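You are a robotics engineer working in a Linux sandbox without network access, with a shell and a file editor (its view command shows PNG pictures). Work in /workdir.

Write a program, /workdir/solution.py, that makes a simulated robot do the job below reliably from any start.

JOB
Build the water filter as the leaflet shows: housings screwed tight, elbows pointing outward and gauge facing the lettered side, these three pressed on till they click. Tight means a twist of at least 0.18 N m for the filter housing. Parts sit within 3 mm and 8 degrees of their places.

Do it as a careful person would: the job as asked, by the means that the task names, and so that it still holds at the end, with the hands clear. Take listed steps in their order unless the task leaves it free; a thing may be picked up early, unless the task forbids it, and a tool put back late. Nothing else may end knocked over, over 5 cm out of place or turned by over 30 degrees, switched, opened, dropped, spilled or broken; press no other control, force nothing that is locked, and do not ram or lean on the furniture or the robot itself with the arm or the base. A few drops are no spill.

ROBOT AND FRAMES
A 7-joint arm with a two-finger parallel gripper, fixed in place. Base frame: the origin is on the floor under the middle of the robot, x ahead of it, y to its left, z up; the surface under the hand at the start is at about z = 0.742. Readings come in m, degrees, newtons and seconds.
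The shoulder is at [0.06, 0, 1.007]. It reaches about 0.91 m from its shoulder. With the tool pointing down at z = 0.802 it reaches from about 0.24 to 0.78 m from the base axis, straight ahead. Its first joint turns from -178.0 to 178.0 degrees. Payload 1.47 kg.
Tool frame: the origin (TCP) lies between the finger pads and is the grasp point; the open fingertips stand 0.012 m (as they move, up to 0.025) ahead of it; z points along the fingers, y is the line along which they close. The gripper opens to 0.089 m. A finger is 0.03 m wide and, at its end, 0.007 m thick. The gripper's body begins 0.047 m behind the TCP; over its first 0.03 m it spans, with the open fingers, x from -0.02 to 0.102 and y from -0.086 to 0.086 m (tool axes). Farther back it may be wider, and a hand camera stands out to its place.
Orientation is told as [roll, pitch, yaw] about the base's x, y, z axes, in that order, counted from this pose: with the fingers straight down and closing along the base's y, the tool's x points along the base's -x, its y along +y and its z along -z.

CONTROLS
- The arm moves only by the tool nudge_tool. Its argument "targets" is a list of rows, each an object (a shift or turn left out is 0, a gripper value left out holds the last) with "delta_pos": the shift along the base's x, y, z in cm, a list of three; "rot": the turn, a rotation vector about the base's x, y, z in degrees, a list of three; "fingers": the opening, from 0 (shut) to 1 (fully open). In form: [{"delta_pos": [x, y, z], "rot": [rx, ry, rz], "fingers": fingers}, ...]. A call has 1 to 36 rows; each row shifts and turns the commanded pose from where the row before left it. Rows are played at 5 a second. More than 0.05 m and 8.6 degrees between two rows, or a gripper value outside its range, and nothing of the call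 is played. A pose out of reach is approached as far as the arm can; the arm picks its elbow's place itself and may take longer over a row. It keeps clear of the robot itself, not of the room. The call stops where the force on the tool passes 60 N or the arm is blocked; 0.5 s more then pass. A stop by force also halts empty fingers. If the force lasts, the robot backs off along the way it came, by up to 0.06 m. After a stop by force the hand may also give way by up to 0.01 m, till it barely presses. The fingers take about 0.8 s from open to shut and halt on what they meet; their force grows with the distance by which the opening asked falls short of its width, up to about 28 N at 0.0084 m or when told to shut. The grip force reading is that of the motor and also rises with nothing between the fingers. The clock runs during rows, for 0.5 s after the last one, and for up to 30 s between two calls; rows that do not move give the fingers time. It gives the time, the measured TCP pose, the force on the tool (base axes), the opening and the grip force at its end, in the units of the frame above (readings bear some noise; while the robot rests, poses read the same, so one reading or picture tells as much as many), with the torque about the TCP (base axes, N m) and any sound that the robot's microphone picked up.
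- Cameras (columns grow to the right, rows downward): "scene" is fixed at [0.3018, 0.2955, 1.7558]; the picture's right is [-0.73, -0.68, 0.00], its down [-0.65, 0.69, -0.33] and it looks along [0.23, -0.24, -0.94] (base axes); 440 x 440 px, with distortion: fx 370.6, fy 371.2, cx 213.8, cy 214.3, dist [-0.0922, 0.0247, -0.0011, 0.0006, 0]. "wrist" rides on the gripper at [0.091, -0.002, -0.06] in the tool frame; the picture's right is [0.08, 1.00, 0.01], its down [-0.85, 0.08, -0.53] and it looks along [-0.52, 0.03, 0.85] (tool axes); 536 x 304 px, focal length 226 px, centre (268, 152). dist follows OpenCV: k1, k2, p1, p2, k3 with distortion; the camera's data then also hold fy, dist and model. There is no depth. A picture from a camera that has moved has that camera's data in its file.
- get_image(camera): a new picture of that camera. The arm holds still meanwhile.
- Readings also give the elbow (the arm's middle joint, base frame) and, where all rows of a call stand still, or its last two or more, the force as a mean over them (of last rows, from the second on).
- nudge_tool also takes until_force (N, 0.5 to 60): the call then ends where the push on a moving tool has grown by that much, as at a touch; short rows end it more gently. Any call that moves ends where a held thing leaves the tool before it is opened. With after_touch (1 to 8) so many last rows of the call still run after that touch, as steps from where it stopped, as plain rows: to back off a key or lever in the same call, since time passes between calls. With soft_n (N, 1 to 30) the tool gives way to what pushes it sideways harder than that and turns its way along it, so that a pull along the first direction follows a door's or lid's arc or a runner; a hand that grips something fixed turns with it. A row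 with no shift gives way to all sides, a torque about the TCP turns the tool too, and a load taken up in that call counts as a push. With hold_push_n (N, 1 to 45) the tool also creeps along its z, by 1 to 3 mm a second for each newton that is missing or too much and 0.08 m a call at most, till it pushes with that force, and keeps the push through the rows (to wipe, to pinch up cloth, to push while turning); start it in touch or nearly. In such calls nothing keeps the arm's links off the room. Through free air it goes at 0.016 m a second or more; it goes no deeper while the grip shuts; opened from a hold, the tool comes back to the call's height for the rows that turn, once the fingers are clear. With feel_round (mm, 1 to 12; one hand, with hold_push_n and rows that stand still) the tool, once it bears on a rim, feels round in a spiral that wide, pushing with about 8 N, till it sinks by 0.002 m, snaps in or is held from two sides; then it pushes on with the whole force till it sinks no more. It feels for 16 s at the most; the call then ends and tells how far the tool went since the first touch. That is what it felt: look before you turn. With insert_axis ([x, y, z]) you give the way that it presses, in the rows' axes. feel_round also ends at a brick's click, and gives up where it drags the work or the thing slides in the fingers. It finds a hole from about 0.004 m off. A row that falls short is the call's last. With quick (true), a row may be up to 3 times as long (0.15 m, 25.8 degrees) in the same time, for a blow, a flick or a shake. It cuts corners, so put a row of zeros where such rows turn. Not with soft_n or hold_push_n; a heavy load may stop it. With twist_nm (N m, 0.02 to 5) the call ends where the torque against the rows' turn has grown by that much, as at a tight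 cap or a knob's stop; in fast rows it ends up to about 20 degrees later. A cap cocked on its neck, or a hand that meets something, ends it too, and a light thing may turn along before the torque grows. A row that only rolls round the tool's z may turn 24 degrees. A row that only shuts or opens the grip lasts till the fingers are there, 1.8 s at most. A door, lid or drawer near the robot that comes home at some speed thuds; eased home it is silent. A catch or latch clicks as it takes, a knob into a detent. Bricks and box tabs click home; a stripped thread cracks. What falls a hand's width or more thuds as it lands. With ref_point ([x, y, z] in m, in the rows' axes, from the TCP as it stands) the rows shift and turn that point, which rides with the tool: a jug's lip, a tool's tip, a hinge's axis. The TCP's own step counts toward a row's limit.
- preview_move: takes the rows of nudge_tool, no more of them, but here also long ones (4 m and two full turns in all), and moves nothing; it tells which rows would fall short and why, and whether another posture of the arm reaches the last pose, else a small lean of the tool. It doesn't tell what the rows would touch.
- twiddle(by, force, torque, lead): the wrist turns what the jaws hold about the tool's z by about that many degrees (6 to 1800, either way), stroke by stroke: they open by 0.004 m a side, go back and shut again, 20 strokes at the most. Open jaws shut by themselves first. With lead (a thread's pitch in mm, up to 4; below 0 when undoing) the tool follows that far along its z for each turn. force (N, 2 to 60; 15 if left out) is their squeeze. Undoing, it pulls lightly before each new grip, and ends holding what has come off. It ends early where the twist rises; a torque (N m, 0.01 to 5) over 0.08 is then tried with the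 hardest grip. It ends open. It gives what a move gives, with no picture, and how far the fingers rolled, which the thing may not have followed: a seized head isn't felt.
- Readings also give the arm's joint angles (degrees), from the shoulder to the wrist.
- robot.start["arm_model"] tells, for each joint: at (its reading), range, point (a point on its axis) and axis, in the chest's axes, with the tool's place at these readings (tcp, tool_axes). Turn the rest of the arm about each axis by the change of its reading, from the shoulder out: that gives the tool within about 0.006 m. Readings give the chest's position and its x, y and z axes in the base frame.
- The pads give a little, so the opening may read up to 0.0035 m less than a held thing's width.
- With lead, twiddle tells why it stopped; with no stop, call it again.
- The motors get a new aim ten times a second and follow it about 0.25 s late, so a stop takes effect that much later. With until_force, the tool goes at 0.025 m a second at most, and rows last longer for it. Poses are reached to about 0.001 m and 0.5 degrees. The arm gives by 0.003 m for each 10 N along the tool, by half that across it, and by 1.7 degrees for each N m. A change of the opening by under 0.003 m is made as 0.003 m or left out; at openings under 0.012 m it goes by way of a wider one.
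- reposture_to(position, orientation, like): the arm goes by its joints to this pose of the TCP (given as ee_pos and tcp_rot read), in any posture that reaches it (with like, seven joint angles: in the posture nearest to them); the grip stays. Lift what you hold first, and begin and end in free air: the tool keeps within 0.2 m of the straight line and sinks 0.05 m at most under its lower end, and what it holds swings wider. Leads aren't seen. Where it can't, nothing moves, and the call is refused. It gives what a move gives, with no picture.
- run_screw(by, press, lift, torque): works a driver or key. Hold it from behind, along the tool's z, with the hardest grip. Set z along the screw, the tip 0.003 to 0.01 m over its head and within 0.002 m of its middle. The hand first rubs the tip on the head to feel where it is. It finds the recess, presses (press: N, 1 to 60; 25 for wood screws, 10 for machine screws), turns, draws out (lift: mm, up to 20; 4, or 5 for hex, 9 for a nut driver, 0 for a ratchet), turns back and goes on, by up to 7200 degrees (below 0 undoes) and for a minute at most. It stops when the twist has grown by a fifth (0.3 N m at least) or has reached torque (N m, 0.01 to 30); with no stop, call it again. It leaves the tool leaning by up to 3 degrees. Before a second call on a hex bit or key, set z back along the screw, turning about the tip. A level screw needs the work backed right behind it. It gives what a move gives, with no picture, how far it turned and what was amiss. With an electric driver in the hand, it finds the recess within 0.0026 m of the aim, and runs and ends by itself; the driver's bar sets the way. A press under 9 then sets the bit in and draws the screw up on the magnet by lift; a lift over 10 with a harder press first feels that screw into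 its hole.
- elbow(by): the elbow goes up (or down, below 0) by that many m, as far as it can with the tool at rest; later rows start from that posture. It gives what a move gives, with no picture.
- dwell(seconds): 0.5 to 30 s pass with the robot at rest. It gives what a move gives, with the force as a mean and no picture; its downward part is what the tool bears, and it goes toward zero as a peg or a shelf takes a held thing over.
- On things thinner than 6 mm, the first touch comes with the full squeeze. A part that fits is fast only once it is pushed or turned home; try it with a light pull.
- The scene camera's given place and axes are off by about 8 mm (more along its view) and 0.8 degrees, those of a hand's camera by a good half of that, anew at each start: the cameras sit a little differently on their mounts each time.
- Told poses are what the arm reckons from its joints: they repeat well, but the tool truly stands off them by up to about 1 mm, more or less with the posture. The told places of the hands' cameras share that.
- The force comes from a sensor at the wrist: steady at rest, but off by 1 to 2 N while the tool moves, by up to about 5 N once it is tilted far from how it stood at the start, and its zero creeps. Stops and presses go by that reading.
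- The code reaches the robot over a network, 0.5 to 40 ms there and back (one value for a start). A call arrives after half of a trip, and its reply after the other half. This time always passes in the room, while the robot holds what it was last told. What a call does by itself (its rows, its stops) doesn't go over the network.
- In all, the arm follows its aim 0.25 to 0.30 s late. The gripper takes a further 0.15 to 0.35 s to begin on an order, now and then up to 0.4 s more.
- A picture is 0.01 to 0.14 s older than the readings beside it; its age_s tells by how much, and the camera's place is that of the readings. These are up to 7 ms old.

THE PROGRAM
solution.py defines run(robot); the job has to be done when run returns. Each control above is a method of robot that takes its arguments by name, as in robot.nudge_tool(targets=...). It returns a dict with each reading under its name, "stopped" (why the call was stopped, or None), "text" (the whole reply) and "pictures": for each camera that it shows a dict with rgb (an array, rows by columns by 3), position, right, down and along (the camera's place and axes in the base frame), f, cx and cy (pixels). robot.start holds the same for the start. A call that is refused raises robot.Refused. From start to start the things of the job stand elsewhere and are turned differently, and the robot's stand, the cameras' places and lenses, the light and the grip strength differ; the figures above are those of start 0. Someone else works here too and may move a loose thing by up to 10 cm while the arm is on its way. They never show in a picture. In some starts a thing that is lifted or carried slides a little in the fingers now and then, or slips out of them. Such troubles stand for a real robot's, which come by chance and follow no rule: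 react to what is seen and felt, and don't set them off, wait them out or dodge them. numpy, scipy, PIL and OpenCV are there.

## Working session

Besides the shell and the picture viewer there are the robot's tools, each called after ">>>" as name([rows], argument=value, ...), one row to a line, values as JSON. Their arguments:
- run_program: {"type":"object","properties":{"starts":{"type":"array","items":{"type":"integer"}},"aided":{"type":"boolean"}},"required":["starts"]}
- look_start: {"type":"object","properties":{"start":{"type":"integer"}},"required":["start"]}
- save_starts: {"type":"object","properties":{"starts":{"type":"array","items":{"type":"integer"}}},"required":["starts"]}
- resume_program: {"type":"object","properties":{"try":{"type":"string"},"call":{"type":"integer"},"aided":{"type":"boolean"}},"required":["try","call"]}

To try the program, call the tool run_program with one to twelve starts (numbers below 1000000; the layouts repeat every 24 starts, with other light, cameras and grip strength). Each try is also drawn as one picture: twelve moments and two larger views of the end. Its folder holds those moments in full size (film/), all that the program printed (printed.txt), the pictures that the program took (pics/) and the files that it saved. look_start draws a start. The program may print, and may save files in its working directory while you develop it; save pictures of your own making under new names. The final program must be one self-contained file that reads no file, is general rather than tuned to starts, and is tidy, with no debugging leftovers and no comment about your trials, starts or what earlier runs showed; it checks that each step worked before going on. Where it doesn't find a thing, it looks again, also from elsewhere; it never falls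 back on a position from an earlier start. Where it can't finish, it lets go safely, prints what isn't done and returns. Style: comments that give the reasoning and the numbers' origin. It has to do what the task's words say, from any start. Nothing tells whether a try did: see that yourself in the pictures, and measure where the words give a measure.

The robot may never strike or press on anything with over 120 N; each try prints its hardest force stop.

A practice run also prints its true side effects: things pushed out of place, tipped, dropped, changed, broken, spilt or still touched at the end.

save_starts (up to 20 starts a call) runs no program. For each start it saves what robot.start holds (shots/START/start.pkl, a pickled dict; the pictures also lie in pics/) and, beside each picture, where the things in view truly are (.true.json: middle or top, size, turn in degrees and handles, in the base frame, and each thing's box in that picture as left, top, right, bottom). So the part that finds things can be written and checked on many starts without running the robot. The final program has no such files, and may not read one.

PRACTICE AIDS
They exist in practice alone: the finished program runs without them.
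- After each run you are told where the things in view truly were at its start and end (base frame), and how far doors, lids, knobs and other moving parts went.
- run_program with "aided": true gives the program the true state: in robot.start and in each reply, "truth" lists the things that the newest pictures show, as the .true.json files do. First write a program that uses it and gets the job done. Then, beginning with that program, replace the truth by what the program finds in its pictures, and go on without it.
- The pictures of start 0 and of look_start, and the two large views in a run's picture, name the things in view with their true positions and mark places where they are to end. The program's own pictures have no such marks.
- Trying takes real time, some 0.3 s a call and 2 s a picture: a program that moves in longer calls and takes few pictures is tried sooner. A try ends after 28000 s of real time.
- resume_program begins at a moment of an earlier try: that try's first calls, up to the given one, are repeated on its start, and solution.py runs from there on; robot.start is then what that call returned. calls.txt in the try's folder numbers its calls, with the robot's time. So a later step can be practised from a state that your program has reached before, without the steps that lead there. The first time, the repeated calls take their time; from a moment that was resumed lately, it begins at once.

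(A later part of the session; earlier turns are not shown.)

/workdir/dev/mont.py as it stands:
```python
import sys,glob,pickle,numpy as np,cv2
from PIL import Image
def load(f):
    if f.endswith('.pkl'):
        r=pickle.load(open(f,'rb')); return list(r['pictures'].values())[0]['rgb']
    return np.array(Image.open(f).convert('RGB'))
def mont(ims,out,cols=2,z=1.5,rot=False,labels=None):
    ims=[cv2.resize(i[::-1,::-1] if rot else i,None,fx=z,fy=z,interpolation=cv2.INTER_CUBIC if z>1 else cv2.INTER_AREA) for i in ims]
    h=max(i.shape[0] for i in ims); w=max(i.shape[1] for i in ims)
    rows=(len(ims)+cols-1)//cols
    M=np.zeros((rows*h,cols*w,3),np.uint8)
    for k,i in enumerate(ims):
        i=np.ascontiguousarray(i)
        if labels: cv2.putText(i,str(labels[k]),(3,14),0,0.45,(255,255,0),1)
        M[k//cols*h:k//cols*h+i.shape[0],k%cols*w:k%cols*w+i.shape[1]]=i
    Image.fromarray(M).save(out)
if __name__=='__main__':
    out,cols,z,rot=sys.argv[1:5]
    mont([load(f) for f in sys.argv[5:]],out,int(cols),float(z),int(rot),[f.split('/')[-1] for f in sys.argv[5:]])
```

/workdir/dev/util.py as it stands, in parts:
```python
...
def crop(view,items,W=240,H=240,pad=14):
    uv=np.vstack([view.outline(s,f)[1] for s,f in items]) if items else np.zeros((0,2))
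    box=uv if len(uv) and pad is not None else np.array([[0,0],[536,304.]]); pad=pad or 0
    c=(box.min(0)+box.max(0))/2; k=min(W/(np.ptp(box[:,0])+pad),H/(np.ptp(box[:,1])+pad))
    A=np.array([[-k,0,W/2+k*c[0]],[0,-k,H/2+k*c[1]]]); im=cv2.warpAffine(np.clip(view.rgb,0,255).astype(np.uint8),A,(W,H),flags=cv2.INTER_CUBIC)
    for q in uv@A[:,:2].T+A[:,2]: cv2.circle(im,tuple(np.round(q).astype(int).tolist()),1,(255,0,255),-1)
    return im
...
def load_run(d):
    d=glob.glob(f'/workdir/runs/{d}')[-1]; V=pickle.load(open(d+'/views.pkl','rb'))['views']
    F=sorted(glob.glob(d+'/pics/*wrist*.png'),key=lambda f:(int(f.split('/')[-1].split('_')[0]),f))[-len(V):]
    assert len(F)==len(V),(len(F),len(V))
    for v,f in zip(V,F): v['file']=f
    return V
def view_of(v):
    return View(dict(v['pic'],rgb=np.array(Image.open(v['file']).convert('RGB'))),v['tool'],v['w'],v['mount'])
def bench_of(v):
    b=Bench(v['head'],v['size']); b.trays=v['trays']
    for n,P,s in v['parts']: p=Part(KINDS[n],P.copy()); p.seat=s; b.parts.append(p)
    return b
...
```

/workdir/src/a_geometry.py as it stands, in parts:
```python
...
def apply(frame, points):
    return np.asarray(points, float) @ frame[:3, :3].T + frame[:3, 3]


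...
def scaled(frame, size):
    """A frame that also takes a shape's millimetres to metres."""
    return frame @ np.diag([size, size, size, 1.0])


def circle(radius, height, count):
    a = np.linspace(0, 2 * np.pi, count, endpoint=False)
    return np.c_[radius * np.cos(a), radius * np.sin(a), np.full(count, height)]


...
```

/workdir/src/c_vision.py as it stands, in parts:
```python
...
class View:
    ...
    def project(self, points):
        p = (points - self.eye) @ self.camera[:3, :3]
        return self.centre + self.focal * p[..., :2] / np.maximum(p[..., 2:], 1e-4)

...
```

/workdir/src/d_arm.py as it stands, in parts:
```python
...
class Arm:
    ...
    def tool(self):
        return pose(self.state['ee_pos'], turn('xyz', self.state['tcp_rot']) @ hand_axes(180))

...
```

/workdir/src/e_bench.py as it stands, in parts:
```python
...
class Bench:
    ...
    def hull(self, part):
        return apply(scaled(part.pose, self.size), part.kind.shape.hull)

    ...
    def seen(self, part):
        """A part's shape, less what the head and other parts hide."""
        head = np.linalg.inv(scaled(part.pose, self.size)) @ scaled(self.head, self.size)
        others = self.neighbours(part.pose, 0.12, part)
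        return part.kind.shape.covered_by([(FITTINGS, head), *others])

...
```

>>> run_program(starts=[0,1,4,5,6,9,10,11], aided=true)

```text
start 0: the program ran to its end; ended at 1122 s after 570 calls; force stops 0; side effects: none; picture: runs/019_start0/film.png
truly, at the start (base frame, m): filter head middle [0.55, 0.042, 0.769], turned -108.0 degrees; seat washer middle [0.449, 0.433, 0.75], turned -41.0 degrees; end cap middle [0.549, 0.438, 0.752], turned 29.0 degrees; sediment cartridge middle [0.598, 0.399, 0.79], turned -73.0 degrees; seat washer middle [0.435, 0.383, 0.75], turned 31.0 degrees; end cap middle [0.513, 0.329, 0.752], turned 12.0 degrees; carbon cartridge middle [0.584, 0.261, 0.79], turned -106.0 degrees; seat washer middle [0.416, 0.289, 0.75], turned -171.0 degrees; end cap middle [0.485, 0.269, 0.752], turned 19.0 degrees; softener cartridge middle [0.603, 0.318, 0.79], turned 103.0 degrees; inlet elbow middle [0.408, -0.203, 0.762], turned -170.0 degrees; outlet elbow middle [0.382, -0.31, 0.762], turned -136.0 degrees; filter housing middle [0.553, -0.195, 0.809], turned 63.0 degrees; pressure gauge middle [0.457, -0.261, 0.773], turned -153.0 degrees; filter housing middle [0.57, -0.268, 0.809], turned 112.0 degrees; filter housing middle [0.538, -0.35, 0.809], turned 125.0 degrees
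truly, at the end (base frame, m): filter head middle [0.552, 0.042, 0.769], turned -108.0 degrees; sediment cartridge middle [0.592, 0.113, 0.824], turned -130.0 degrees; carbon cartridge middle [0.568, 0.037, 0.824], turned -153.0 degrees; softener cartridge middle [0.544, -0.039, 0.824], turned 36.0 degrees; inlet elbow middle [0.553, 0.169, 0.787], turned -108.0 degrees; outlet elbow middle [0.479, -0.062, 0.787], turned -108.0 degrees; filter housing middle [0.592, 0.114, 0.835], turned 18.0 degrees; pressure gauge middle [0.502, 0.016, 0.799], turned -108.0 degrees; filter housing middle [0.568, 0.037, 0.835], turned 78.0 degrees; filter housing middle [0.544, -0.04, 0.835], turned -50.0 degrees; parts tray middle [0.506, -0.259, 0.749], turned -97.0 degrees
Trying again: the end cap is no longer where it was.
The filter is built.

start 1: the program ran to its end; ended at 1115 s after 569 calls; force stops 0; side effects: none; picture: runs/019_start1/film.png
truly, at the start (base frame, m): filter head middle [0.613, 0.118, 0.761], turned -96.0 degrees; seat washer middle [0.463, 0.497, 0.741], turned -139.0 degrees; end cap middle [0.508, 0.504, 0.744], turned -35.0 degrees; sediment cartridge middle [0.627, 0.489, 0.782], turned -127.0 degrees; seat washer middle [0.418, 0.401, 0.741], turned -52.0 degrees; end cap middle [0.52, 0.392, 0.744], turned -118.0 degrees; carbon cartridge middle [0.62, 0.392, 0.782], turned -19.0 degrees; seat washer middle [0.434, 0.346, 0.741], turned -143.0 degrees; end cap middle [0.49, 0.34, 0.744], turned -33.0 degrees; softener cartridge middle [0.61, 0.34, 0.782], turned -170.0 degrees; inlet elbow middle [0.487, -0.133, 0.753], turned -179.0 degrees; outlet elbow middle [0.497, -0.297, 0.753], turned -103.0 degrees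; filter housing middle [0.664, -0.086, 0.802], turned 157.0 degrees; pressure gauge middle [0.566, -0.19, 0.765], turned -129.0 degrees; filter housing middle [0.677, -0.17, 0.802], turned -58.0 degrees; filter housing middle [0.658, -0.261, 0.802], turned 103.0 degrees
truly, at the end (base frame, m): filter head middle [0.613, 0.118, 0.761], turned -96.0 degrees; sediment cartridge middle [0.638, 0.198, 0.817], turned -172.0 degrees; carbon cartridge middle [0.631, 0.116, 0.817], turned -65.0 degrees; softener cartridge middle [0.621, 0.035, 0.817], turned 116.0 degrees; inlet elbow middle [0.588, 0.245, 0.78], turned -96.0 degrees; outlet elbow middle [0.562, -0.001, 0.78], turned -97.0 degrees; filter housing middle [0.639, 0.198, 0.828], turned 96.0 degrees; pressure gauge middle [0.569, 0.081, 0.792], turned -96.0 degrees; filter housing middle [0.63, 0.116, 0.828], turned -168.0 degrees; filter housing middle [0.621, 0.034, 0.828], turned -8.0 degrees; parts tray middle [0.602, -0.196, 0.74], turned -79.0 degrees
The filter is built.

start 4: the program ran to its end; ended at 1214 s after 624 calls; force stops 0; side effects: none; picture: runs/019_start4/film.png
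truly, at the start (base frame, m): filter head middle [0.52, -0.095, 0.773], turned -90.0 degrees; seat washer middle [0.393, 0.251, 0.753], turned -158.0 degrees; end cap middle [0.457, 0.281, 0.755], turned -107.0 degrees; sediment cartridge middle [0.549, 0.115, 0.795], turned -56.0 degrees; seat washer middle [0.406, 0.185, 0.753], turned 14.0 degrees; end cap middle [0.479, 0.186, 0.755], turned 29.0 degrees; carbon cartridge middle [0.579, 0.195, 0.795], turned -54.0 degrees; seat washer middle [0.383, 0.13, 0.753], turned 1.0 degrees; end cap middle [0.48, 0.126, 0.755], turned -96.0 degrees; softener cartridge middle [0.574, 0.279, 0.795], turned -6.0 degrees; inlet elbow middle [0.354, -0.306, 0.765], turned 11.0 degrees; outlet elbow middle [0.329, -0.47, 0.765], turned 0.0 degrees; filter housing middle [0.539, -0.344, 0.815], turned -86.0 degrees; pressure gauge middle [0.418, -0.419, 0.778], turned -141.0 degrees; filter housing middle [0.493, -0.421, 0.815], turned 69.0 degrees; filter housing middle [0.521, -0.501, 0.815], turned 130.0 degrees
truly, at the end (base frame, m): filter head middle [0.52, -0.095, 0.773], turned -90.0 degrees; sediment cartridge middle [0.538, -0.01, 0.831], turned -74.0 degrees; carbon cartridge middle [0.539, -0.095, 0.831], turned -102.0 degrees; softener cartridge middle [0.539, -0.179, 0.831], turned -75.0 degrees; inlet elbow middle [0.48, 0.033, 0.793], turned -90.0 degrees; outlet elbow middle [0.482, -0.223, 0.793], turned -91.0 degrees; filter housing middle [0.538, -0.01, 0.843], turned -53.0 degrees; pressure gauge middle [0.479, -0.138, 0.805], turned -89.0 degrees; filter housing middle [0.538, -0.095, 0.843], turned 61.0 degrees; filter housing middle [0.539, -0.18, 0.843], turned -28.0 degrees; parts tray middle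 [0.501, 0.199, 0.752], turned -88.0 degrees
Trying again: the seat washer is no longer where it was.
Trying again: the seat washer is no longer where it was.
Trying again: the sediment cartridge has slid in the fingers.
The filter is built.

start 5: the program ran to its end; ended at 1177 s after 587 calls; force stops 0; side effects: filter outlet is still touched; water filter right is still touched; picture: runs/019_start5/film.png
truly, at the start (base frame, m): filter head middle [0.441, 0.009, 0.767], turned -83.0 degrees; seat washer middle [0.381, 0.439, 0.747], turned 52.0 degrees; end cap middle [0.477, 0.394, 0.749], turned -121.0 degrees; sediment cartridge middle [0.536, 0.335, 0.788], turned 160.0 degrees; seat washer middle [0.41, 0.341, 0.747], turned -92.0 degrees; end cap middle [0.47, 0.342, 0.749], turned 131.0 degrees; carbon cartridge middle [0.577, 0.234, 0.788], turned 119.0 degrees; seat washer middle [0.407, 0.258, 0.747], turned 73.0 degrees; end cap middle [0.455, 0.259, 0.749], turned -126.0 degrees; softener cartridge middle [0.566, 0.4, 0.788], turned -4.0 degrees; inlet elbow middle [0.338, -0.38, 0.759], turned 144.0 degrees; outlet elbow middle [0.358, -0.229, 0.759], turned -154.0 degrees; filter housing middle [0.498, -0.234, 0.808], turned 172.0 degrees; pressure gauge middle [0.367, -0.317, 0.771], turned -56.0 degrees; filter housing middle [0.485, -0.343, 0.808], turned 121.0 degrees; filter housing middle [0.458, -0.418, 0.808], turned -34.0 degrees
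truly, at the end (base frame, m): filter head middle [0.442, 0.009, 0.767], turned -83.0 degrees; sediment cartridge middle [0.45, 0.094, 0.824], turned 128.0 degrees; carbon cartridge middle [0.46, 0.011, 0.824], turned 46.0 degrees; softener cartridge middle [0.47, -0.072, 0.824], turned -56.0 degrees; inlet elbow middle [0.388, 0.129, 0.786], turned -82.0 degrees; outlet elbow middle [0.528, -0.324, 0.823], turned -117.0 degrees; filter housing middle [0.449, 0.094, 0.835], turned -25.0 degrees; filter housing middle [0.459, 0.011, 0.835], turned -15.0 degrees; filter housing middle [0.47, -0.072, 0.835], turned 29.0 degrees; parts tray middle [0.429, -0.315, 0.745], turned -95.0 degrees; water filter leaflet middle [0.733, -0.241, 0.871], turned -99.0 degrees
Trying again: the seat washer had to be drawn clear first.
Trying again: the inlet elbow has slid in the fingers.
Trying again: the outlet elbow is no longer where it was.
Trying again: a move was stopped (stopped in row 22: the arm was blocked (forearm on something outside); the commanded pose is now the measured one).
Trying again: a move was stopped (stopped in row 7: the arm was blocked (forearm on something outside); the commanded pose is now the measured one).
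Trying again: a move was stopped (stopped in row 7: the arm was blocked (forearm on something outside); the commanded pose is now the measured one).
Trying again: a move was stopped (stopped in row 7: the arm was blocked; the commanded pose is now the measured one).
Trying again: a move was stopped (stopped in row 7: the arm was blocked (forearm on something outside); the commanded pose is now the measured one).
Trying again: a move was stopped (stopped in row 7: the arm was blocked (forearm on something outside); the commanded pose is now the measured one).
Trying again: a move was stopped (stopped in row 7: the arm was blocked (forearm on something outside); the commanded pose is now the measured one).
Trying again: a move was stopped (stopped in row 7: the arm was blocked (forearm on something outside); the commanded pose is now the measured one).
Not done: the outlet elbow could not be mounted. Still to mount: outlet elbow, pressure gauge.
Not done: the hand could not be taken clear.

start 6: the program ran to its end; ended at 1021 s after 539 calls; force stops 0; side effects: none; picture: runs/019_start6/film.png
truly, at the start (base frame, m): filter head middle [0.499, 0.045, 0.766], turned -93.0 degrees; seat washer middle [0.401, 0.436, 0.746], turned 158.0 degrees; end cap middle [0.472, 0.461, 0.748], turned 173.0 degrees; sediment cartridge middle [0.585, 0.44, 0.788], turned -35.0 degrees; seat washer middle [0.406, 0.383, 0.746], turned -113.0 degrees; end cap middle [0.47, 0.356, 0.748], turned -143.0 degrees; carbon cartridge middle [0.572, 0.354, 0.788], turned -21.0 degrees; seat washer middle [0.402, 0.312, 0.746], turned -114.0 degrees; end cap middle [0.491, 0.282, 0.748], turned -78.0 degrees; softener cartridge middle [0.557, 0.296, 0.788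], turned -151.0 degrees; inlet elbow middle [0.341, -0.324, 0.758], turned -36.0 degrees; outlet elbow middle [0.352, -0.207, 0.758], turned -55.0 degrees; filter housing middle [0.52, -0.182, 0.809], turned 174.0 degrees; pressure gauge middle [0.409, -0.28, 0.771], turned -125.0 degrees; filter housing middle [0.505, -0.251, 0.809], turned -161.0 degrees; filter housing middle [0.519, -0.343, 0.809], turned -25.0 degrees
truly, at the end (base frame, m): filter head middle [0.499, 0.044, 0.766], turned -93.0 degrees; sediment cartridge middle [0.523, 0.129, 0.826], turned -78.0 degrees; carbon cartridge middle [0.518, 0.043, 0.826], turned -84.0 degrees; inlet elbow middle [0.466, 0.176, 0.786], turned -92.0 degrees; outlet elbow middle [0.452, -0.084, 0.786], turned -94.0 degrees; filter housing middle [0.522, 0.129, 0.837], turned -75.0 degrees; pressure gauge middle [0.455, 0.003, 0.799], turned -93.0 degrees; filter housing middle [0.517, 0.043, 0.837], turned -69.0 degrees; filter housing middle [0.513, -0.043, 0.837], turned -24.0 degrees; parts tray middle [0.462, -0.26, 0.744], turned -93.0 degrees; water filter leaflet middle [0.77, -0.183, 0.87], turned -97.0 degrees
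The filter is built.

start 9: the program ran to its end; ended at 1043 s after 527 calls; force stops 0; side effects: none; picture: runs/019_start9/film.png
truly, at the start (base frame, m): filter head middle [0.585, 0.039, 0.768], turned -88.0 degrees; seat washer middle [0.436, 0.414, 0.746], turned 43.0 degrees; end cap middle [0.507, 0.394, 0.749], turned -32.0 degrees; sediment cartridge middle [0.58, 0.423, 0.79], turned 67.0 degrees; seat washer middle [0.401, 0.362, 0.746], turned 66.0 degrees; end cap middle [0.49, 0.314, 0.749], turned -107.0 degrees; carbon cartridge middle [0.588, 0.264, 0.79], turned -41.0 degrees; seat washer middle [0.435, 0.271, 0.746], turned -109.0 degrees; end cap middle [0.487, 0.272, 0.749], turned -35.0 degrees; softener cartridge middle [0.59, 0.322, 0.79], turned 169.0 degrees; inlet elbow middle [0.459, -0.368, 0.759], turned 152.0 degrees; outlet elbow middle [0.482, -0.244, 0.759], turned -29.0 degrees; filter housing middle [0.652, -0.214, 0.812], turned 169.0 degrees; pressure gauge middle [0.56, -0.278, 0.772], turned 96.0 degrees; filter housing middle [0.644, -0.306, 0.812], turned -156.0 degrees; filter housing middle [0.632, -0.382, 0.812], turned -19.0 degrees
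truly, at the end (base frame, m): filter head middle [0.585, 0.039, 0.768], turned -88.0 degrees; sediment cartridge middle [0.6, 0.129, 0.829], turned 33.0 degrees; carbon cartridge middle [0.604, 0.039, 0.829], turned -67.0 degrees; softener cartridge middle [0.608, -0.05, 0.829], turned 103.0 degrees; inlet elbow middle [0.538, 0.172, 0.788], turned -87.0 degrees; outlet elbow middle [0.548, -0.098, 0.788], turned -90.0 degrees; filter housing middle [0.6, 0.129, 0.841], turned 152.0 degrees; pressure gauge middle [0.543, -0.008, 0.801], turned -88.0 degrees; filter housing middle [0.604, 0.039, 0.841], turned -141.0 degrees; filter housing middle [0.607, -0.05, 0.841], turned 144.0 degrees
The filter is built.

start 10: the program ran to its end; ended at 1058 s after 547 calls; force stops 0; side effects: none; picture: runs/019_start10/film.png
truly, at the start (base frame, m): filter head middle [0.578, -0.021, 0.775], turned -97.0 degrees; seat washer middle [0.562, 0.419, 0.756], turned 156.0 degrees; end cap middle [0.629, 0.38, 0.758], turned 69.0 degrees; sediment cartridge middle [0.642, 0.198, 0.796], turned -165.0 degrees; seat washer middle [0.548, 0.326, 0.756], turned -129.0 degrees; end cap middle [0.584, 0.301, 0.758], turned -135.0 degrees; carbon cartridge middle [0.667, 0.263, 0.796], turned 47.0 degrees; seat washer middle [0.496, 0.22, 0.756], turned -64.0 degrees; end cap middle [0.586, 0.244, 0.758], turned 143.0 degrees; softener cartridge middle [0.72, 0.332, 0.796], turned 21.0 degrees; inlet elbow middle [0.41, -0.271, 0.767], turned 92.0 degrees; outlet elbow middle [0.411, -0.401, 0.767], turned 10.0 degrees; filter housing middle [0.59, -0.257, 0.815], turned 162.0 degrees; pressure gauge middle [0.501, -0.322, 0.779], turned 19.0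 degrees; filter housing middle [0.598, -0.353, 0.815], turned -6.0 degrees; filter housing middle [0.579, -0.432, 0.815], turned 178.0 degrees
truly, at the end (base frame, m): filter head middle [0.58, -0.021, 0.775], turned -97.0 degrees; sediment cartridge middle [0.606, 0.058, 0.83], turned 169.0 degrees; carbon cartridge middle [0.597, -0.023, 0.83], turned -30.0 degrees; softener cartridge middle [0.587, -0.102, 0.83], turned -26.0 degrees; inlet elbow middle [0.557, 0.104, 0.793], turned -96.0 degrees; outlet elbow middle [0.528, -0.137, 0.793], turned -98.0 degrees; filter housing middle [0.606, 0.057, 0.841], turned -99.0 degrees; pressure gauge middle [0.536, -0.056, 0.805], turned -97.0 degrees; filter housing middle [0.596, -0.023, 0.841], turned 143.0 degrees; filter housing middle [0.587, -0.103, 0.841], turned 146.0 degrees
The filter is built.

start 11: the program ran to its end; ended at 1076 s after 558 calls; force stops 0; side effects: none; picture: runs/019_start11/film.png
truly, at the start (base frame, m): filter head middle [0.611, 0.007, 0.769], turned -100.0 degrees; seat washer middle [0.471, 0.37, 0.749], turned 1.0 degrees; end cap middle [0.518, 0.418, 0.751], turned -35.0 degrees; sediment cartridge middle [0.6, 0.384, 0.791], turned 171.0 degrees; seat washer middle [0.43, 0.295, 0.749], turned -170.0 degrees; end cap middle [0.508, 0.307, 0.751], turned -131.0 degrees; carbon cartridge middle [0.6, 0.303, 0.791], turned 93.0 degrees; seat washer middle [0.435, 0.23, 0.749], turned 73.0 degrees; end cap middle [0.518, 0.258, 0.751], turned 40.0 degrees; softener cartridge middle [0.592, 0.227, 0.791], turned 159.0 degrees; inlet elbow middle [0.426, -0.292, 0.761], turned 113.0 degrees; outlet elbow middle [0.49, -0.389, 0.761], turned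 -72.0 degrees; filter housing middle [0.614, -0.23, 0.811], turned -22.0 degrees; pressure gauge middle [0.527, -0.312, 0.773], turned 8.0 degrees; filter housing middle [0.614, -0.309, 0.811], turned 154.0 degrees; filter housing middle [0.598, -0.39, 0.811], turned -42.0 degrees
truly, at the end (base frame, m): filter head middle [0.611, 0.007, 0.769], turned -101.0 degrees; sediment cartridge middle [0.645, 0.087, 0.827], turned 121.0 degrees; carbon cartridge middle [0.629, 0.004, 0.827], turned 13.0 degrees; softener cartridge middle [0.614, -0.079, 0.827], turned 69.0 degrees; inlet elbow middle [0.596, 0.139, 0.789], turned -99.0 degrees; outlet elbow middle [0.549, -0.111, 0.789], turned -102.0 degrees; filter housing middle [0.644, 0.086, 0.838], turned 0.0 degrees; pressure gauge middle [0.563, -0.027, 0.801], turned -101.0 degrees; filter housing middle [0.629, 0.004, 0.838], turned 177.0 degrees; filter housing middle [0.613, -0.079, 0.838], turned -96.0 degrees
The filter is built.
```

```bash
cd /workdir; dev/sm 019; grep -A62 '> mount_part outlet' runs/019_start5/log.txt | sed -E 's/ t[0-9.]+ (nud)?//; s/F \[.*q3,7/q/; s/  +/ /g; s/,//g' | grep -v ' 1.04[0-9]*\] \| 1.039[0-9]*\] ' | cut -c1-130
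```

```text
019_start0 head 0.86 v88 loose 0.73 v17 load 0.69 v23 seat 0.70 v99 | tries 111111111111111 | parks 0 press 3 | tight 0.43 0.39 0.42 | heard snsnsn | calls 570 p 104 cpu 78 el (1.1489, 198) q3 112.5
      !! track_loose v44 call 140 score 0.00 the end cap is no longer where it was
019_start1 head 0.81 v67 loose 0.77 v27 load 0.63 v23 seat 0.67 v94 | tries 111111111111111 | parks 1 press 3 | tight 0.57 0.49 0.75 | heard snsnsn | calls 569 p 99 cpu 114 el (1.123, 173) q3 108.7
019_start4 head 0.83 v96 loose 0.71 v17 load 0.65 v46 seat 0.56 v121 | tries 1111111111211111 | parks 2 press 3 | tight 0.33 0.40 0.53 | heard snsnsn | calls 624 p 126 cpu 124 el (1.179, 115) q3 98.3
      !! track_loose v22 call 64 score 0.48 the seat washer is no longer where it was
      !! track_loose v36 call 105 score 0.44 the seat washer is no longer where it was
      !! check_load v60 call 183 score 0.89 the sediment cartridge has slid in the fingers
019_start5 head 0.79 v75 loose 0.73 v114 load 0.81 v77 seat 0.77 v69 | tries 11111111111111 | parks 12 press 1 | tight 0.33 0.37 0.32 | heard sn | calls 587 p 116 cpu 134 el (1.011, 587) q3 58.3
      !! fetch v27 call 81 score 1.00 the seat washer had to be drawn clear first
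      TRUE SLIDE call 479 nudge_tool [-3.1 0.3 -0.3] tilt 1 yaw -83.0
      !! check_load v92 call 480 score 0.89 the inlet elbow has slid in the fingers
      TRUE SLIDE call 482 nudge_tool [ 2.5 -0.3 -0.1] tilt 2 yaw 120.0
      !! track_loose v105 call 538 score 0.18 the outlet elbow is no longer where it was
      !! park v115 call 567 score 0.90 a move was stopped (stopped in row 22: the arm was blocked (forearm on something outsi
      !! park v115 call 569 score 0.90 a move was stopped (stopped in row 7: the arm was blocked (forearm on something outsid
      !! park v115 call 571 score 0.90 a move was stopped (stopped in row 7: the arm was blocked (forearm on something outsid
      !! park v115 call 573 score 0.90 a move was stopped (stopped in row 7: the arm was blocked; the commanded pose is now t
      !! park v115 call 575 score 0.90 a move was stopped (stopped in row 7: the arm was blocked (forearm on something outsid
      !! park v115 call 577 score 0.90 a move was stopped (stopped in row 7: the arm was blocked (forearm on something outsid
      !! park v115 call 579 score 0.90 a move was stopped (stopped in row 7: the arm was blocked (forearm on something outsid
      !! park v115 call 581 score 0.90 a move was stopped (stopped in row 7: the arm was blocked (forearm on something outsid
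      !! mount_part v115 call 581 score 0.90 the outlet elbow could not be mounted
      !! park v115 call 583 score 0.90 a move was stopped (stopped in row 7: the arm was blocked; the commanded pose is now t
      !! park v115 call 585 score 0.90 a move was stopped (stopped in row 7: the arm was blocked; the commanded pose is now t
      !! park v115 call 587 score 0.90 a move was stopped (stopped in row 7: the arm was blocked; the commanded pose is now t
019_start6 head 0.81 v78 loose 0.79 v17 load 0.65 v19 seat 0.66 v89 | tries 111111111111111 | parks 1 press 3 | tight 0.40 0.34 0.40 | heard snsnsn | calls 539 p 94 cpu 71 el (1.1741, 127) q3 78.0
019_start9 head 0.78 v76 loose 0.76 v17 load 0.63 v23 seat 0.58 v90 | tries 111111111111121 | parks 0 press 3 | tight 0.77 0.54 0.53 | heard snsnsn | calls 527 p 95 cpu 69 el (1.1541, 129) q3 144.6
019_start10 head 0.83 v77 loose 0.77 v17 load 0.59 v23 seat 0.68 v90 | tries 111111111111211 | parks 1 press 3 | tight 0.58 0.34 0.39 | heard snsnsn | calls 547 p 95 cpu 98 el (1.15, 98) q3 142.2
019_start11 head 0.78 v74 loose 0.67 v84 load 0.43 v23 seat 0.67 v89 | tries 111111111111111 | parks 1 press 3 | tight 0.31 0.37 0.44 | heard snsnsn | calls 558 p 94 cpu 68 el (1.1641, 126) q3 142.7
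      TRUE SLIDE call 463 nudge_tool [-2. 0.8 0.6] tilt 1 yaw -99.0
> mount_part outlet elbow (call 535)
 fetch outlet elbow (call 535)
 approach outlet elbow (call 535)
 # 536 3 [0.3866 0.1229 0.8424] [0.0 0.2 6.5] q 1.4 -166.2 
 # 537 24 [0.3569 -0.2256 0.8165] [-0.1 -8.1 -63.8] q -20.0 -141.1 
 !! track_loose v105 call 538 score 0.18 the outlet elbow is no longer where it was
 withdraw (call 538)
 # 539 4 [0.3569 -0.2256 0.8165] [-0.1 -8.1 -63.8] q -20.0 -141.1 
 go_home (call 539)
 # 540 18 [0.3566 -0.2254 1.0] [-0.1 -8.1 -63.8] q -15.1 -142.4 
 # 541 13 [0.4502 -0.0003 1.0598] [-0.6 -8.1 -26.6] q -0.6 -149.3 
 # 542 24 [0.4506 -0.0004 1.0597] [0.0 -0.1 -179.9] q 15.3 -4.6 
 overview (call 542)
 views_from (call 542)
 # 543 3 [0.4506 -0.0004 1.0597] [0.0 -0.1 -179.9] q 15.3 -4.6 
 take_stock (call 559)
 find outlet elbow (call 559)
 found outlet elbow [[0.67 0.64 0.6 0.56 0.45] [0.86 0.76 0.73 0.71 0.63]] cpu 28 [[419.0 -254.0 753.0 91]]
 fetch outlet elbow (call 559)
 approach outlet elbow (call 559)
 # 561 19 [0.4386 -0.2631 0.8025] [0.1 -7.9 166.9] q -14.3 -22.2 
 loose v114 outlet elbow 0.73 moved [ 1.1 -0.5 0.1] ERR [-14.3 3.2 13.6 0.2] tilt 90/89.8
 take outlet elbow (call 562)
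 grip heading -13 tilt -7 w 29.9 tips [ 5.5 6.1 17.7]
 # 563 3 [0.439 -0.2641 0.8035] [-2.0 -6.9 167.4] q -13.7 -25.3 
 # 564 11 {'until_force': 3.5} [0.4395 -0.2643 0.7716] [-2.0 -6.9 167.4] q -12.9 -26.2 
 # 565 3 [0.4392 -0.2645 0.7717] [-1.8 -7.1 167.3] q -13.0 -25.9 
 load v115 outlet elbow 0.90 slid [-0.1 -0.2 0. ] ERR [-13.9 3. 13.6 0.1] tilt 90/89.8
 park outlet elbow (call 566)
 # 567 23 [0.5077 -0.3174 0.8314] [1.6 82.8 147.0] q 55.3 -62.1 ['the forearm leant on something up to 52 N' 'hardest press of bas
 !! park v115 call 567 score 0.90 a move was stopped (stopped in row 22: the arm was blocked (forearm on something outside); the c
 withdraw outlet elbow (call 567)
 # 568 4 [0.5077 -0.3173 0.8315] [1.1 82.8 146.5] q 55.3 -62.0 ['the forearm leant on something up to 5 N' 'hardest press of base 
 park outlet elbow (call 568)
 # 569 8 [0.5088 -0.3179 0.8334] [0.1 83.2 145.6] q 55.3 -61.6 ['the forearm leant on something up to 38 N' 'hardest press of base
 !! park v115 call 569 score 0.90 a move was stopped (stopped in row 7: the arm was blocked (forearm on something outside); the co
 withdraw outlet elbow (call 569)
 # 570 4 [0.5087 -0.3181 0.8333] [0.3 83.2 145.7] q 55.3 -61.6 ['the forearm leant on something up to 5 N' 'hardest press of base 
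 park outlet elbow (call 570)
 # 571 8 [0.5077 -0.3182 0.8313] [-1.4 82.7 144.1] q 55.3 -61.6 ['the forearm leant on something up to 43 N' 'hardest press of bas
 !! park v115 call 571 score 0.90 a move was stopped (stopped in row 7: the arm was blocked (forearm on something outside); the co
 withdraw outlet elbow (call 571)
 # 572 4 [0.5078 -0.3182 0.8314] [-1.4 82.8 144.1] q 55.3 -61.6 ['the forearm leant on something up to 16 N' 'hardest press of bas
 park outlet elbow (call 572)
 # 573 8 [0.5075 -0.3184 0.8316] [-2.7 82.7 142.8] q 55.2 -61.1 ['the forearm leant on something up to 33 N' 'hardest press of bas
 !! park v115 call 573 score 0.90 a move was stopped (stopped in row 7: the arm was blocked; the commanded pose is now the measure
 withdraw outlet elbow (call 573)
 # 574 4 [0.5077 -0.3182 0.8316] [-2.7 82.7 142.8] q 55.2 -61.1 ['hardest press of base trunk or arm so far: 33 N' 'stops so far: 
 park outlet elbow (call 574)
 # 575 8 [0.508 -0.3165 0.8326] [-4.3 82.9 141.7] q 55.0 -60.9 ['the forearm leant on something up to 52 N' 'hardest press of base
 !! park v115 call 575 score 0.90 a move was stopped (stopped in row 7: the arm was blocked (forearm on something outside); the co
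 withdraw outlet elbow (call 575)
 # 576 4 [0.5075 -0.3168 0.8324] [-3.8 82.9 142.1] q 55.0 -60.9 ['the forearm leant on something up to 5 N' 'hardest press of base
 park outlet elbow (call 576)
```

View /workdir/runs/019_start5/film.png

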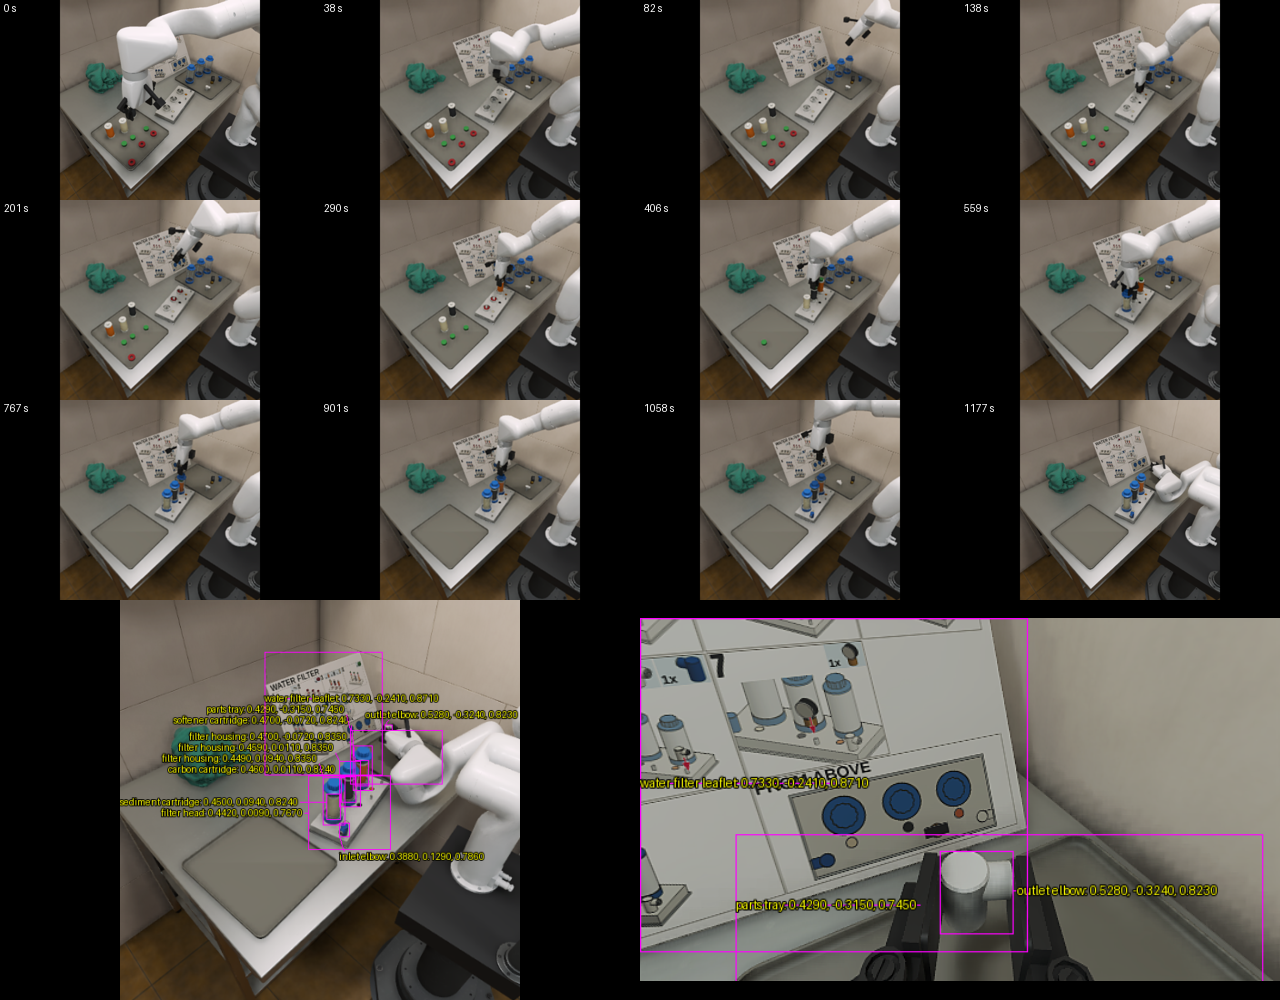

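```bash
cd /workdir; cat > dev/hist <<'EOF'
#!/usr/bin/env python
# true history of things by name: hist RUN NAME
import sys,pickle,numpy as np
V=pickle.load(open(f'/workdir/runs/{sys.argv[1]}/views.pkl','rb'))['views']; last=[]
for i,v in enumerate(V):
    for t in v['truth'] or []:
        if t['name']==sys.argv[2]:
            s=np.r_[np.array(t['centre'])*1e3,t['tilt']]
            if all(abs(s-l).max()>3 for l in last): last.append(s); print(f"v{i} call {v['n']}",s.round(),t['yaw'],'held' if v['held'] is not None else '')
EOF
chmod +x dev/hist; dev/hist 019_start5 'outlet elbow'; dev/hist 019_start5 'inlet elbow'; dev/hist 019_start0 'end cap' | head -6; dev/lg 019_start4 | grep -E ' v(5[89]|6[09]|70) '; sed -n '/^    # 567 /p' runs/019_start5/log.txt | cut -c1-420; cat dev/t5.py; python - <<'EOF'
import pickle
s=pickle.load(open('/workdir/shots/0/start.pkl','rb')); print(s['arm_model'])
EOF
```

```text
v0 call 6 [ 358. -229.  759.    0.] -154.0 
v105 call 538 [ 433. -262.  752.   90.] -103.0 
v0 call 6 [ 338. -380.  759.    0.] 144.0 
v92 call 480 [394. 130. 813.   1.] -83.0 held
v93 call 491 [428. 270. 759.   0.] 120.0 
v103 call 514 [390. 129. 812.   0.] -82.0 held
v104 call 520 [388. 129. 788.   0.] -82.0 
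v0 call 6 [549. 438. 752.   0.] 29.0 
v0 call 6 [513. 329. 752.   0.] 12.0 
v0 call 6 [485. 269. 752.   0.] 19.0 
v22 call 63 [561. 311. 752.   0.] 21.0 
v55 call 171 [541. -40. 888.   0.] 13.0 held
v56 call 177 [541. -39. 867.   0.] 12.0 
 loose v58 sediment cartridge 0.91 moved [-0.8 -0.8 0.1] ERR [-1.2 -0.7 0.2]
 load v59 sediment cartridge 0.89 slid [-0.6 -0.3] ERR [-1.4 -0.4 1.2 0. ] tilt 1/0.1
 load v60 sediment cartridge 0.89 slid [ 2.2 -0.4] ERR [-1.5 -0.5 1.3 0. ] tilt 1/0.1
 !! check_load v60 call 183 score 0.89 the sediment cartridge has slid in the fingers
 loose v69 sediment cartridge 0.92 moved [-0.9 -0.7 0.1] ERR [-0.6 -1. 0.3]
 load v70 sediment cartridge 0.83 slid [-0.5 -0.5 -0. ] ERR [-0.4 -0.7 1.3] tilt 1/0.2
    # 567 t1130.5 nud 23  [0.5077, -0.3174, 0.8314] [1.6, 82.8, 147.0] F [1.9, 1.4, 1.0] T [0.03, 0.17, -0.3] w 0.0296 28.1 q3,7 55.3 -62.1 ['the forearm leant on something, up to 52 N', 'hardest press of base, trunk or arm so far: 33 N', 'stops so far: 1', 'stopped in row 22: the arm was blocked (forearm on something outside); the commanded pose is now the measured one']
from util import *
V=load_run(sys.argv[1]); ims=[]
for i in map(int,sys.argv[2:]):
    v=V[i]; w=view_of(v); b=bench_of(v); it=[]
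    if v['held'] is not None: b.parts[v['held']].pose=w.tool@np.linalg.inv(v['grip'][0])
    p=b.parts[v['held']] if v['held'] is not None else min(b.parts,key=lambda p:np.linalg.norm(b.hull(p)-w.tool[:3,3],axis=1).min())
    ims+=[crop(w,[(p.kind.shape,scaled(p.pose,b.size)),(b.seen_head(),scaled(b.head,b.size))],536,304,None)]
mont(ims,'tmp/m.png',3,1,False,sys.argv[2:])
{'at': [49.06, -13.46, -13.07, 115.41, -3.07, 77.7, -142.95], 'range': [[-175.0, 175.0], [-116.0, 118.0], [-175.0, 175.0], [-3.0, 181.0], [-175.0, 175.0], [-95.0, 178.0], [-175.0, 175.0]], 'point': [[0.06, 0.0, 0.0], [0.06, 0.0, 0.0], [0.0153, -0.0515, 0.2849], [0.0569, -0.0217, 0.2969], [0.3398, 0.1862, 0.2997], [0.3398, 0.1862, 0.2997], [0.4005, 0.232, 0.2027]], 'axis': [[0.0, 0.0, 1.0], [-0.7554, 0.6552, 0.0], [-0.1526, -0.1759, 0.9725], [-0.5918, 0.8044, 0.0526], [0.7804, 0.5881, -0.2125], [-0.6018, 0.7987, 0.0003], [0.0002, 0.0006, -1.0]], 'slides': [False, False, False, False, False, False, False], 'tcp': [0.4005, 0.2321, 0.0529], 'tool_axes': [[-1.0, 0.001, -0.0002], [0.001, 1.0, 0.0006], [0.0002, 0.0006, -1.0]]}
```

```bash
cd /workdir && python - <<'EOF'
import pickle
V=pickle.load(open('/workdir/runs/019_start5/views.pkl','rb'))['views']
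print([(i,V[i]['n'],t['tilt']) for i in range(88,107) for t in V[i]['truth'] if t['name']=='outlet elbow'])
EOF
cd dev; python t5.py 019_start4 22 36 60; cp ../tmp/m.png /tmp/a.png 2>/dev/null || cp tmp/m.png /tmp/a.png; python t5.py 019_start11 23 84 22; python - <<'EOF'
from PIL import Image; import numpy as np
Image.fromarray(np.vstack([np.array(Image.open(f).convert('RGB')) for f in ('/tmp/a.png','/workdir/tmp/m.png')])).save('/workdir/tmp/m.png')
EOF
cd ..; dev/lg 019_start4 | sed -n '3,22p' | grep -v '^ head' | cut -c1-90;  dev/lg 019_start11 | grep -A3 'loose v22' | cut -c1-90
```

```text
[(88, 410, 0), (89, 471, 0), (90, 474, 0), (91, 478, 0), (92, 480, 0), (93, 491, 0), (94, 493, 0), (95, 495, 0), (96, 497, 0), (97, 499, 0), (98, 501, 0), (99, 503, 0), (100, 505, 0), (101, 508, 0), (102, 512, 0), (103, 514, 0), (104, 520, 0), (105, 538, 90), (106, 545, 90)]
> mount_part seat washer (call 43)
 loose v17 seat washer 0.71 moved [ 0.6 -0. -0. ] ERR [ 0.5 -0.3 -0.3]
 grip heading 20 tilt 0 w 32.7 tips [0. 0. 1.5]
 load v18 seat washer 0.66 slid [-0.1 -0.] ERR [ 0.8 -0.3 -0.3 0. ]
 load v19 seat washer 0.72 slid [-0.2 0.1] ERR [ 0.6 -0.3 0.9 0. ]
 load v20 seat washer 0.89 slid [1.2 0.1] ERR [-0.1 -0.4 0.1 0. ]
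 seat v21 seat washer 0.96 height 0.0 ERR [-0.2 0.2 0.4]
> mount_part seat washer (call 60)
 !! track_loose v22 call 64 score 0.48 the seat washer is no longer where it was
 loose v31 seat washer 0.94 moved [ 0.6 -1.4 -0. ] ERR [-0.1 -1.2 -0.6]
 grip heading 71 tilt 0 w 32.7 tips [0. 0. 1.5]
 load v32 seat washer 0.67 slid [-0.2 -0.3] ERR [ 0.7 -0.3 -0.6 0. ]
 load v33 seat washer 0.82 slid [ 0.5 -0. -0. ] ERR [-1.1 -0.7 0.6]
 load v34 seat washer 0.99 slid [0.7 0.1] ERR [-0.2 -0.3 -0.3 0. ]
 seat v35 seat washer 0.97 height 0.0 ERR [-0.5 -0.4 0.4]
> mount_part seat washer (call 101)
 loose v22 seat washer 0.82 moved [0.1 0.4 0.1] ERR [ 1. -0. -0. 0.]
 grip heading 10 tilt 0 w 32.5 tips [6.9 1.2 1.5]
 load v23 seat washer 0.43 slid [-0.5 -0.1] ERR [1.9 0.1 0. 0. ]
 load v24 seat washer 0.84 slid [-0.6 0.1 -0.1] ERR [ 0.4 -0.5 1.1]Traceback (most recent call last):
  File "/workdir/dev/t5.py", line 8, in <module>
    mont(ims,'tmp/m.png',3,1,False,sys.argv[2:])
    ~~~~^^^^^^^^^^^^^^^^^^^^^^^^^^^^^^^^^^^^^^^^
  File "/workdir/dev/mont.py", line 16, in mont
    Image.fromarray(M).save(out)
    ~~~~~~~~~~~~~~~~~~~~~~~^^^^^
    fp = builtins.open(filename, "w+b")
FileNotFoundError: [Errno 2] No such file or directory: 'tmp/m.png'
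Traceback (most recent call last):
  File "/workdir/dev/t5.py", line 8, in <module>
    mont(ims,'tmp/m.png',3,1,False,sys.argv[2:])
    ~~~~^^^^^^^^^^^^^^^^^^^^^^^^^^^^^^^^^^^^^^^^
  File "/workdir/dev/mont.py", line 16, in mont
    Image.fromarray(M).save(out)
    ~~~~~~~~~~~~~~~~~~~~~~~^^^^^
FileNotFoundError: [Errno 2] No such file or directory: 'tmp/m.png'
```

View /workdir/tmp/m.png

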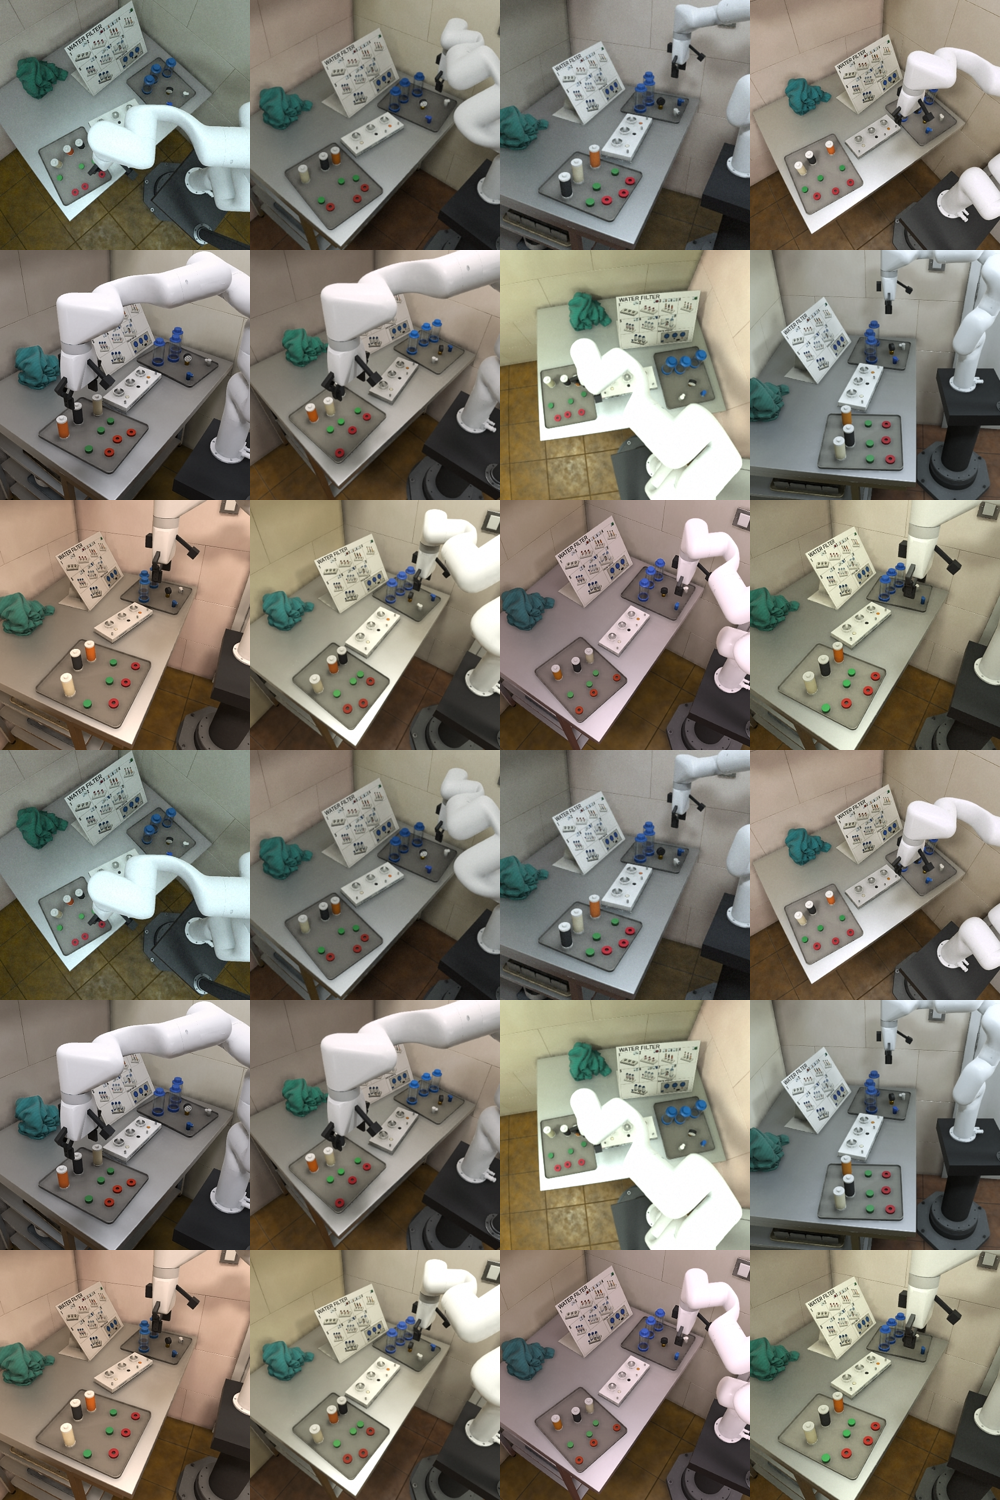

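```bash
cd /workdir; cat > dev/cr <<'EOF'
#!/usr/bin/env python
# crops of the part at hand: cr RUN:i,j ...
import sys; sys.path.insert(0,'/workdir/dev')
from util import *
ims=[]
for a in sys.argv[1:]:
    r,I=a.split(':'); V=load_run(r)
    for i in map(int,I.split(',')):
        v=V[i]; w=view_of(v); b=bench_of(v)
        if v['held'] is not None: b.parts[v['held']].pose=w.tool@np.linalg.inv(v['grip'][0])
        p=b.parts[v['held']] if v['held'] is not None else min(b.parts,key=lambda p:np.linalg.norm(b.hull(p)-w.tool[:3,3],axis=1).min())
        ims.append(crop(w,[(b.seen(p),scaled(p.pose,b.size))],220,200,30))
        c=w.project(apply(scaled(p.pose,b.size),circle(10,p.kind.height,4))).round().astype(int); print(r,i,w.soft[c[:,1],c[:,0]].round().astype(int).tolist(),w.hue[c[:,1],c[:,0]].round())
ims+=[0*ims[0]]*(-len(ims)%min(5,len(ims)))
Image.fromarray(np.vstack([np.hstack(ims[i:i+5]) for i in range(0,len(ims),5)])).save('/workdir/tmp/m.png')
EOF
chmod +x dev/cr; dev/cr 019_start4:17,22,36 019_start11:23,84
```

```text
019_start4 17 [[66, 29, 23], [65, 28, 23], [66, 28, 24], [64, 26, 22]] [7. 7. 7. 7.]
019_start4 22 [[125, 34, 23], [66, 65, 62], [114, 34, 22], [119, 36, 24]] [ 7. 33.  8.  7.]
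019_start4 36 [[84, 29, 21], [70, 68, 68], [86, 26, 15], [116, 37, 25]] [ 8. 13. 10.  8.]
019_start11 23 [[53, 27, 26], [47, 24, 24], [119, 51, 49], [63, 31, 29]] [3. 2. 2. 3.]
019_start11 84 [[81, 79, 78], [98, 95, 89], [77, 75, 73], [90, 90, 89]] [27. 40. 39. 70.]
```

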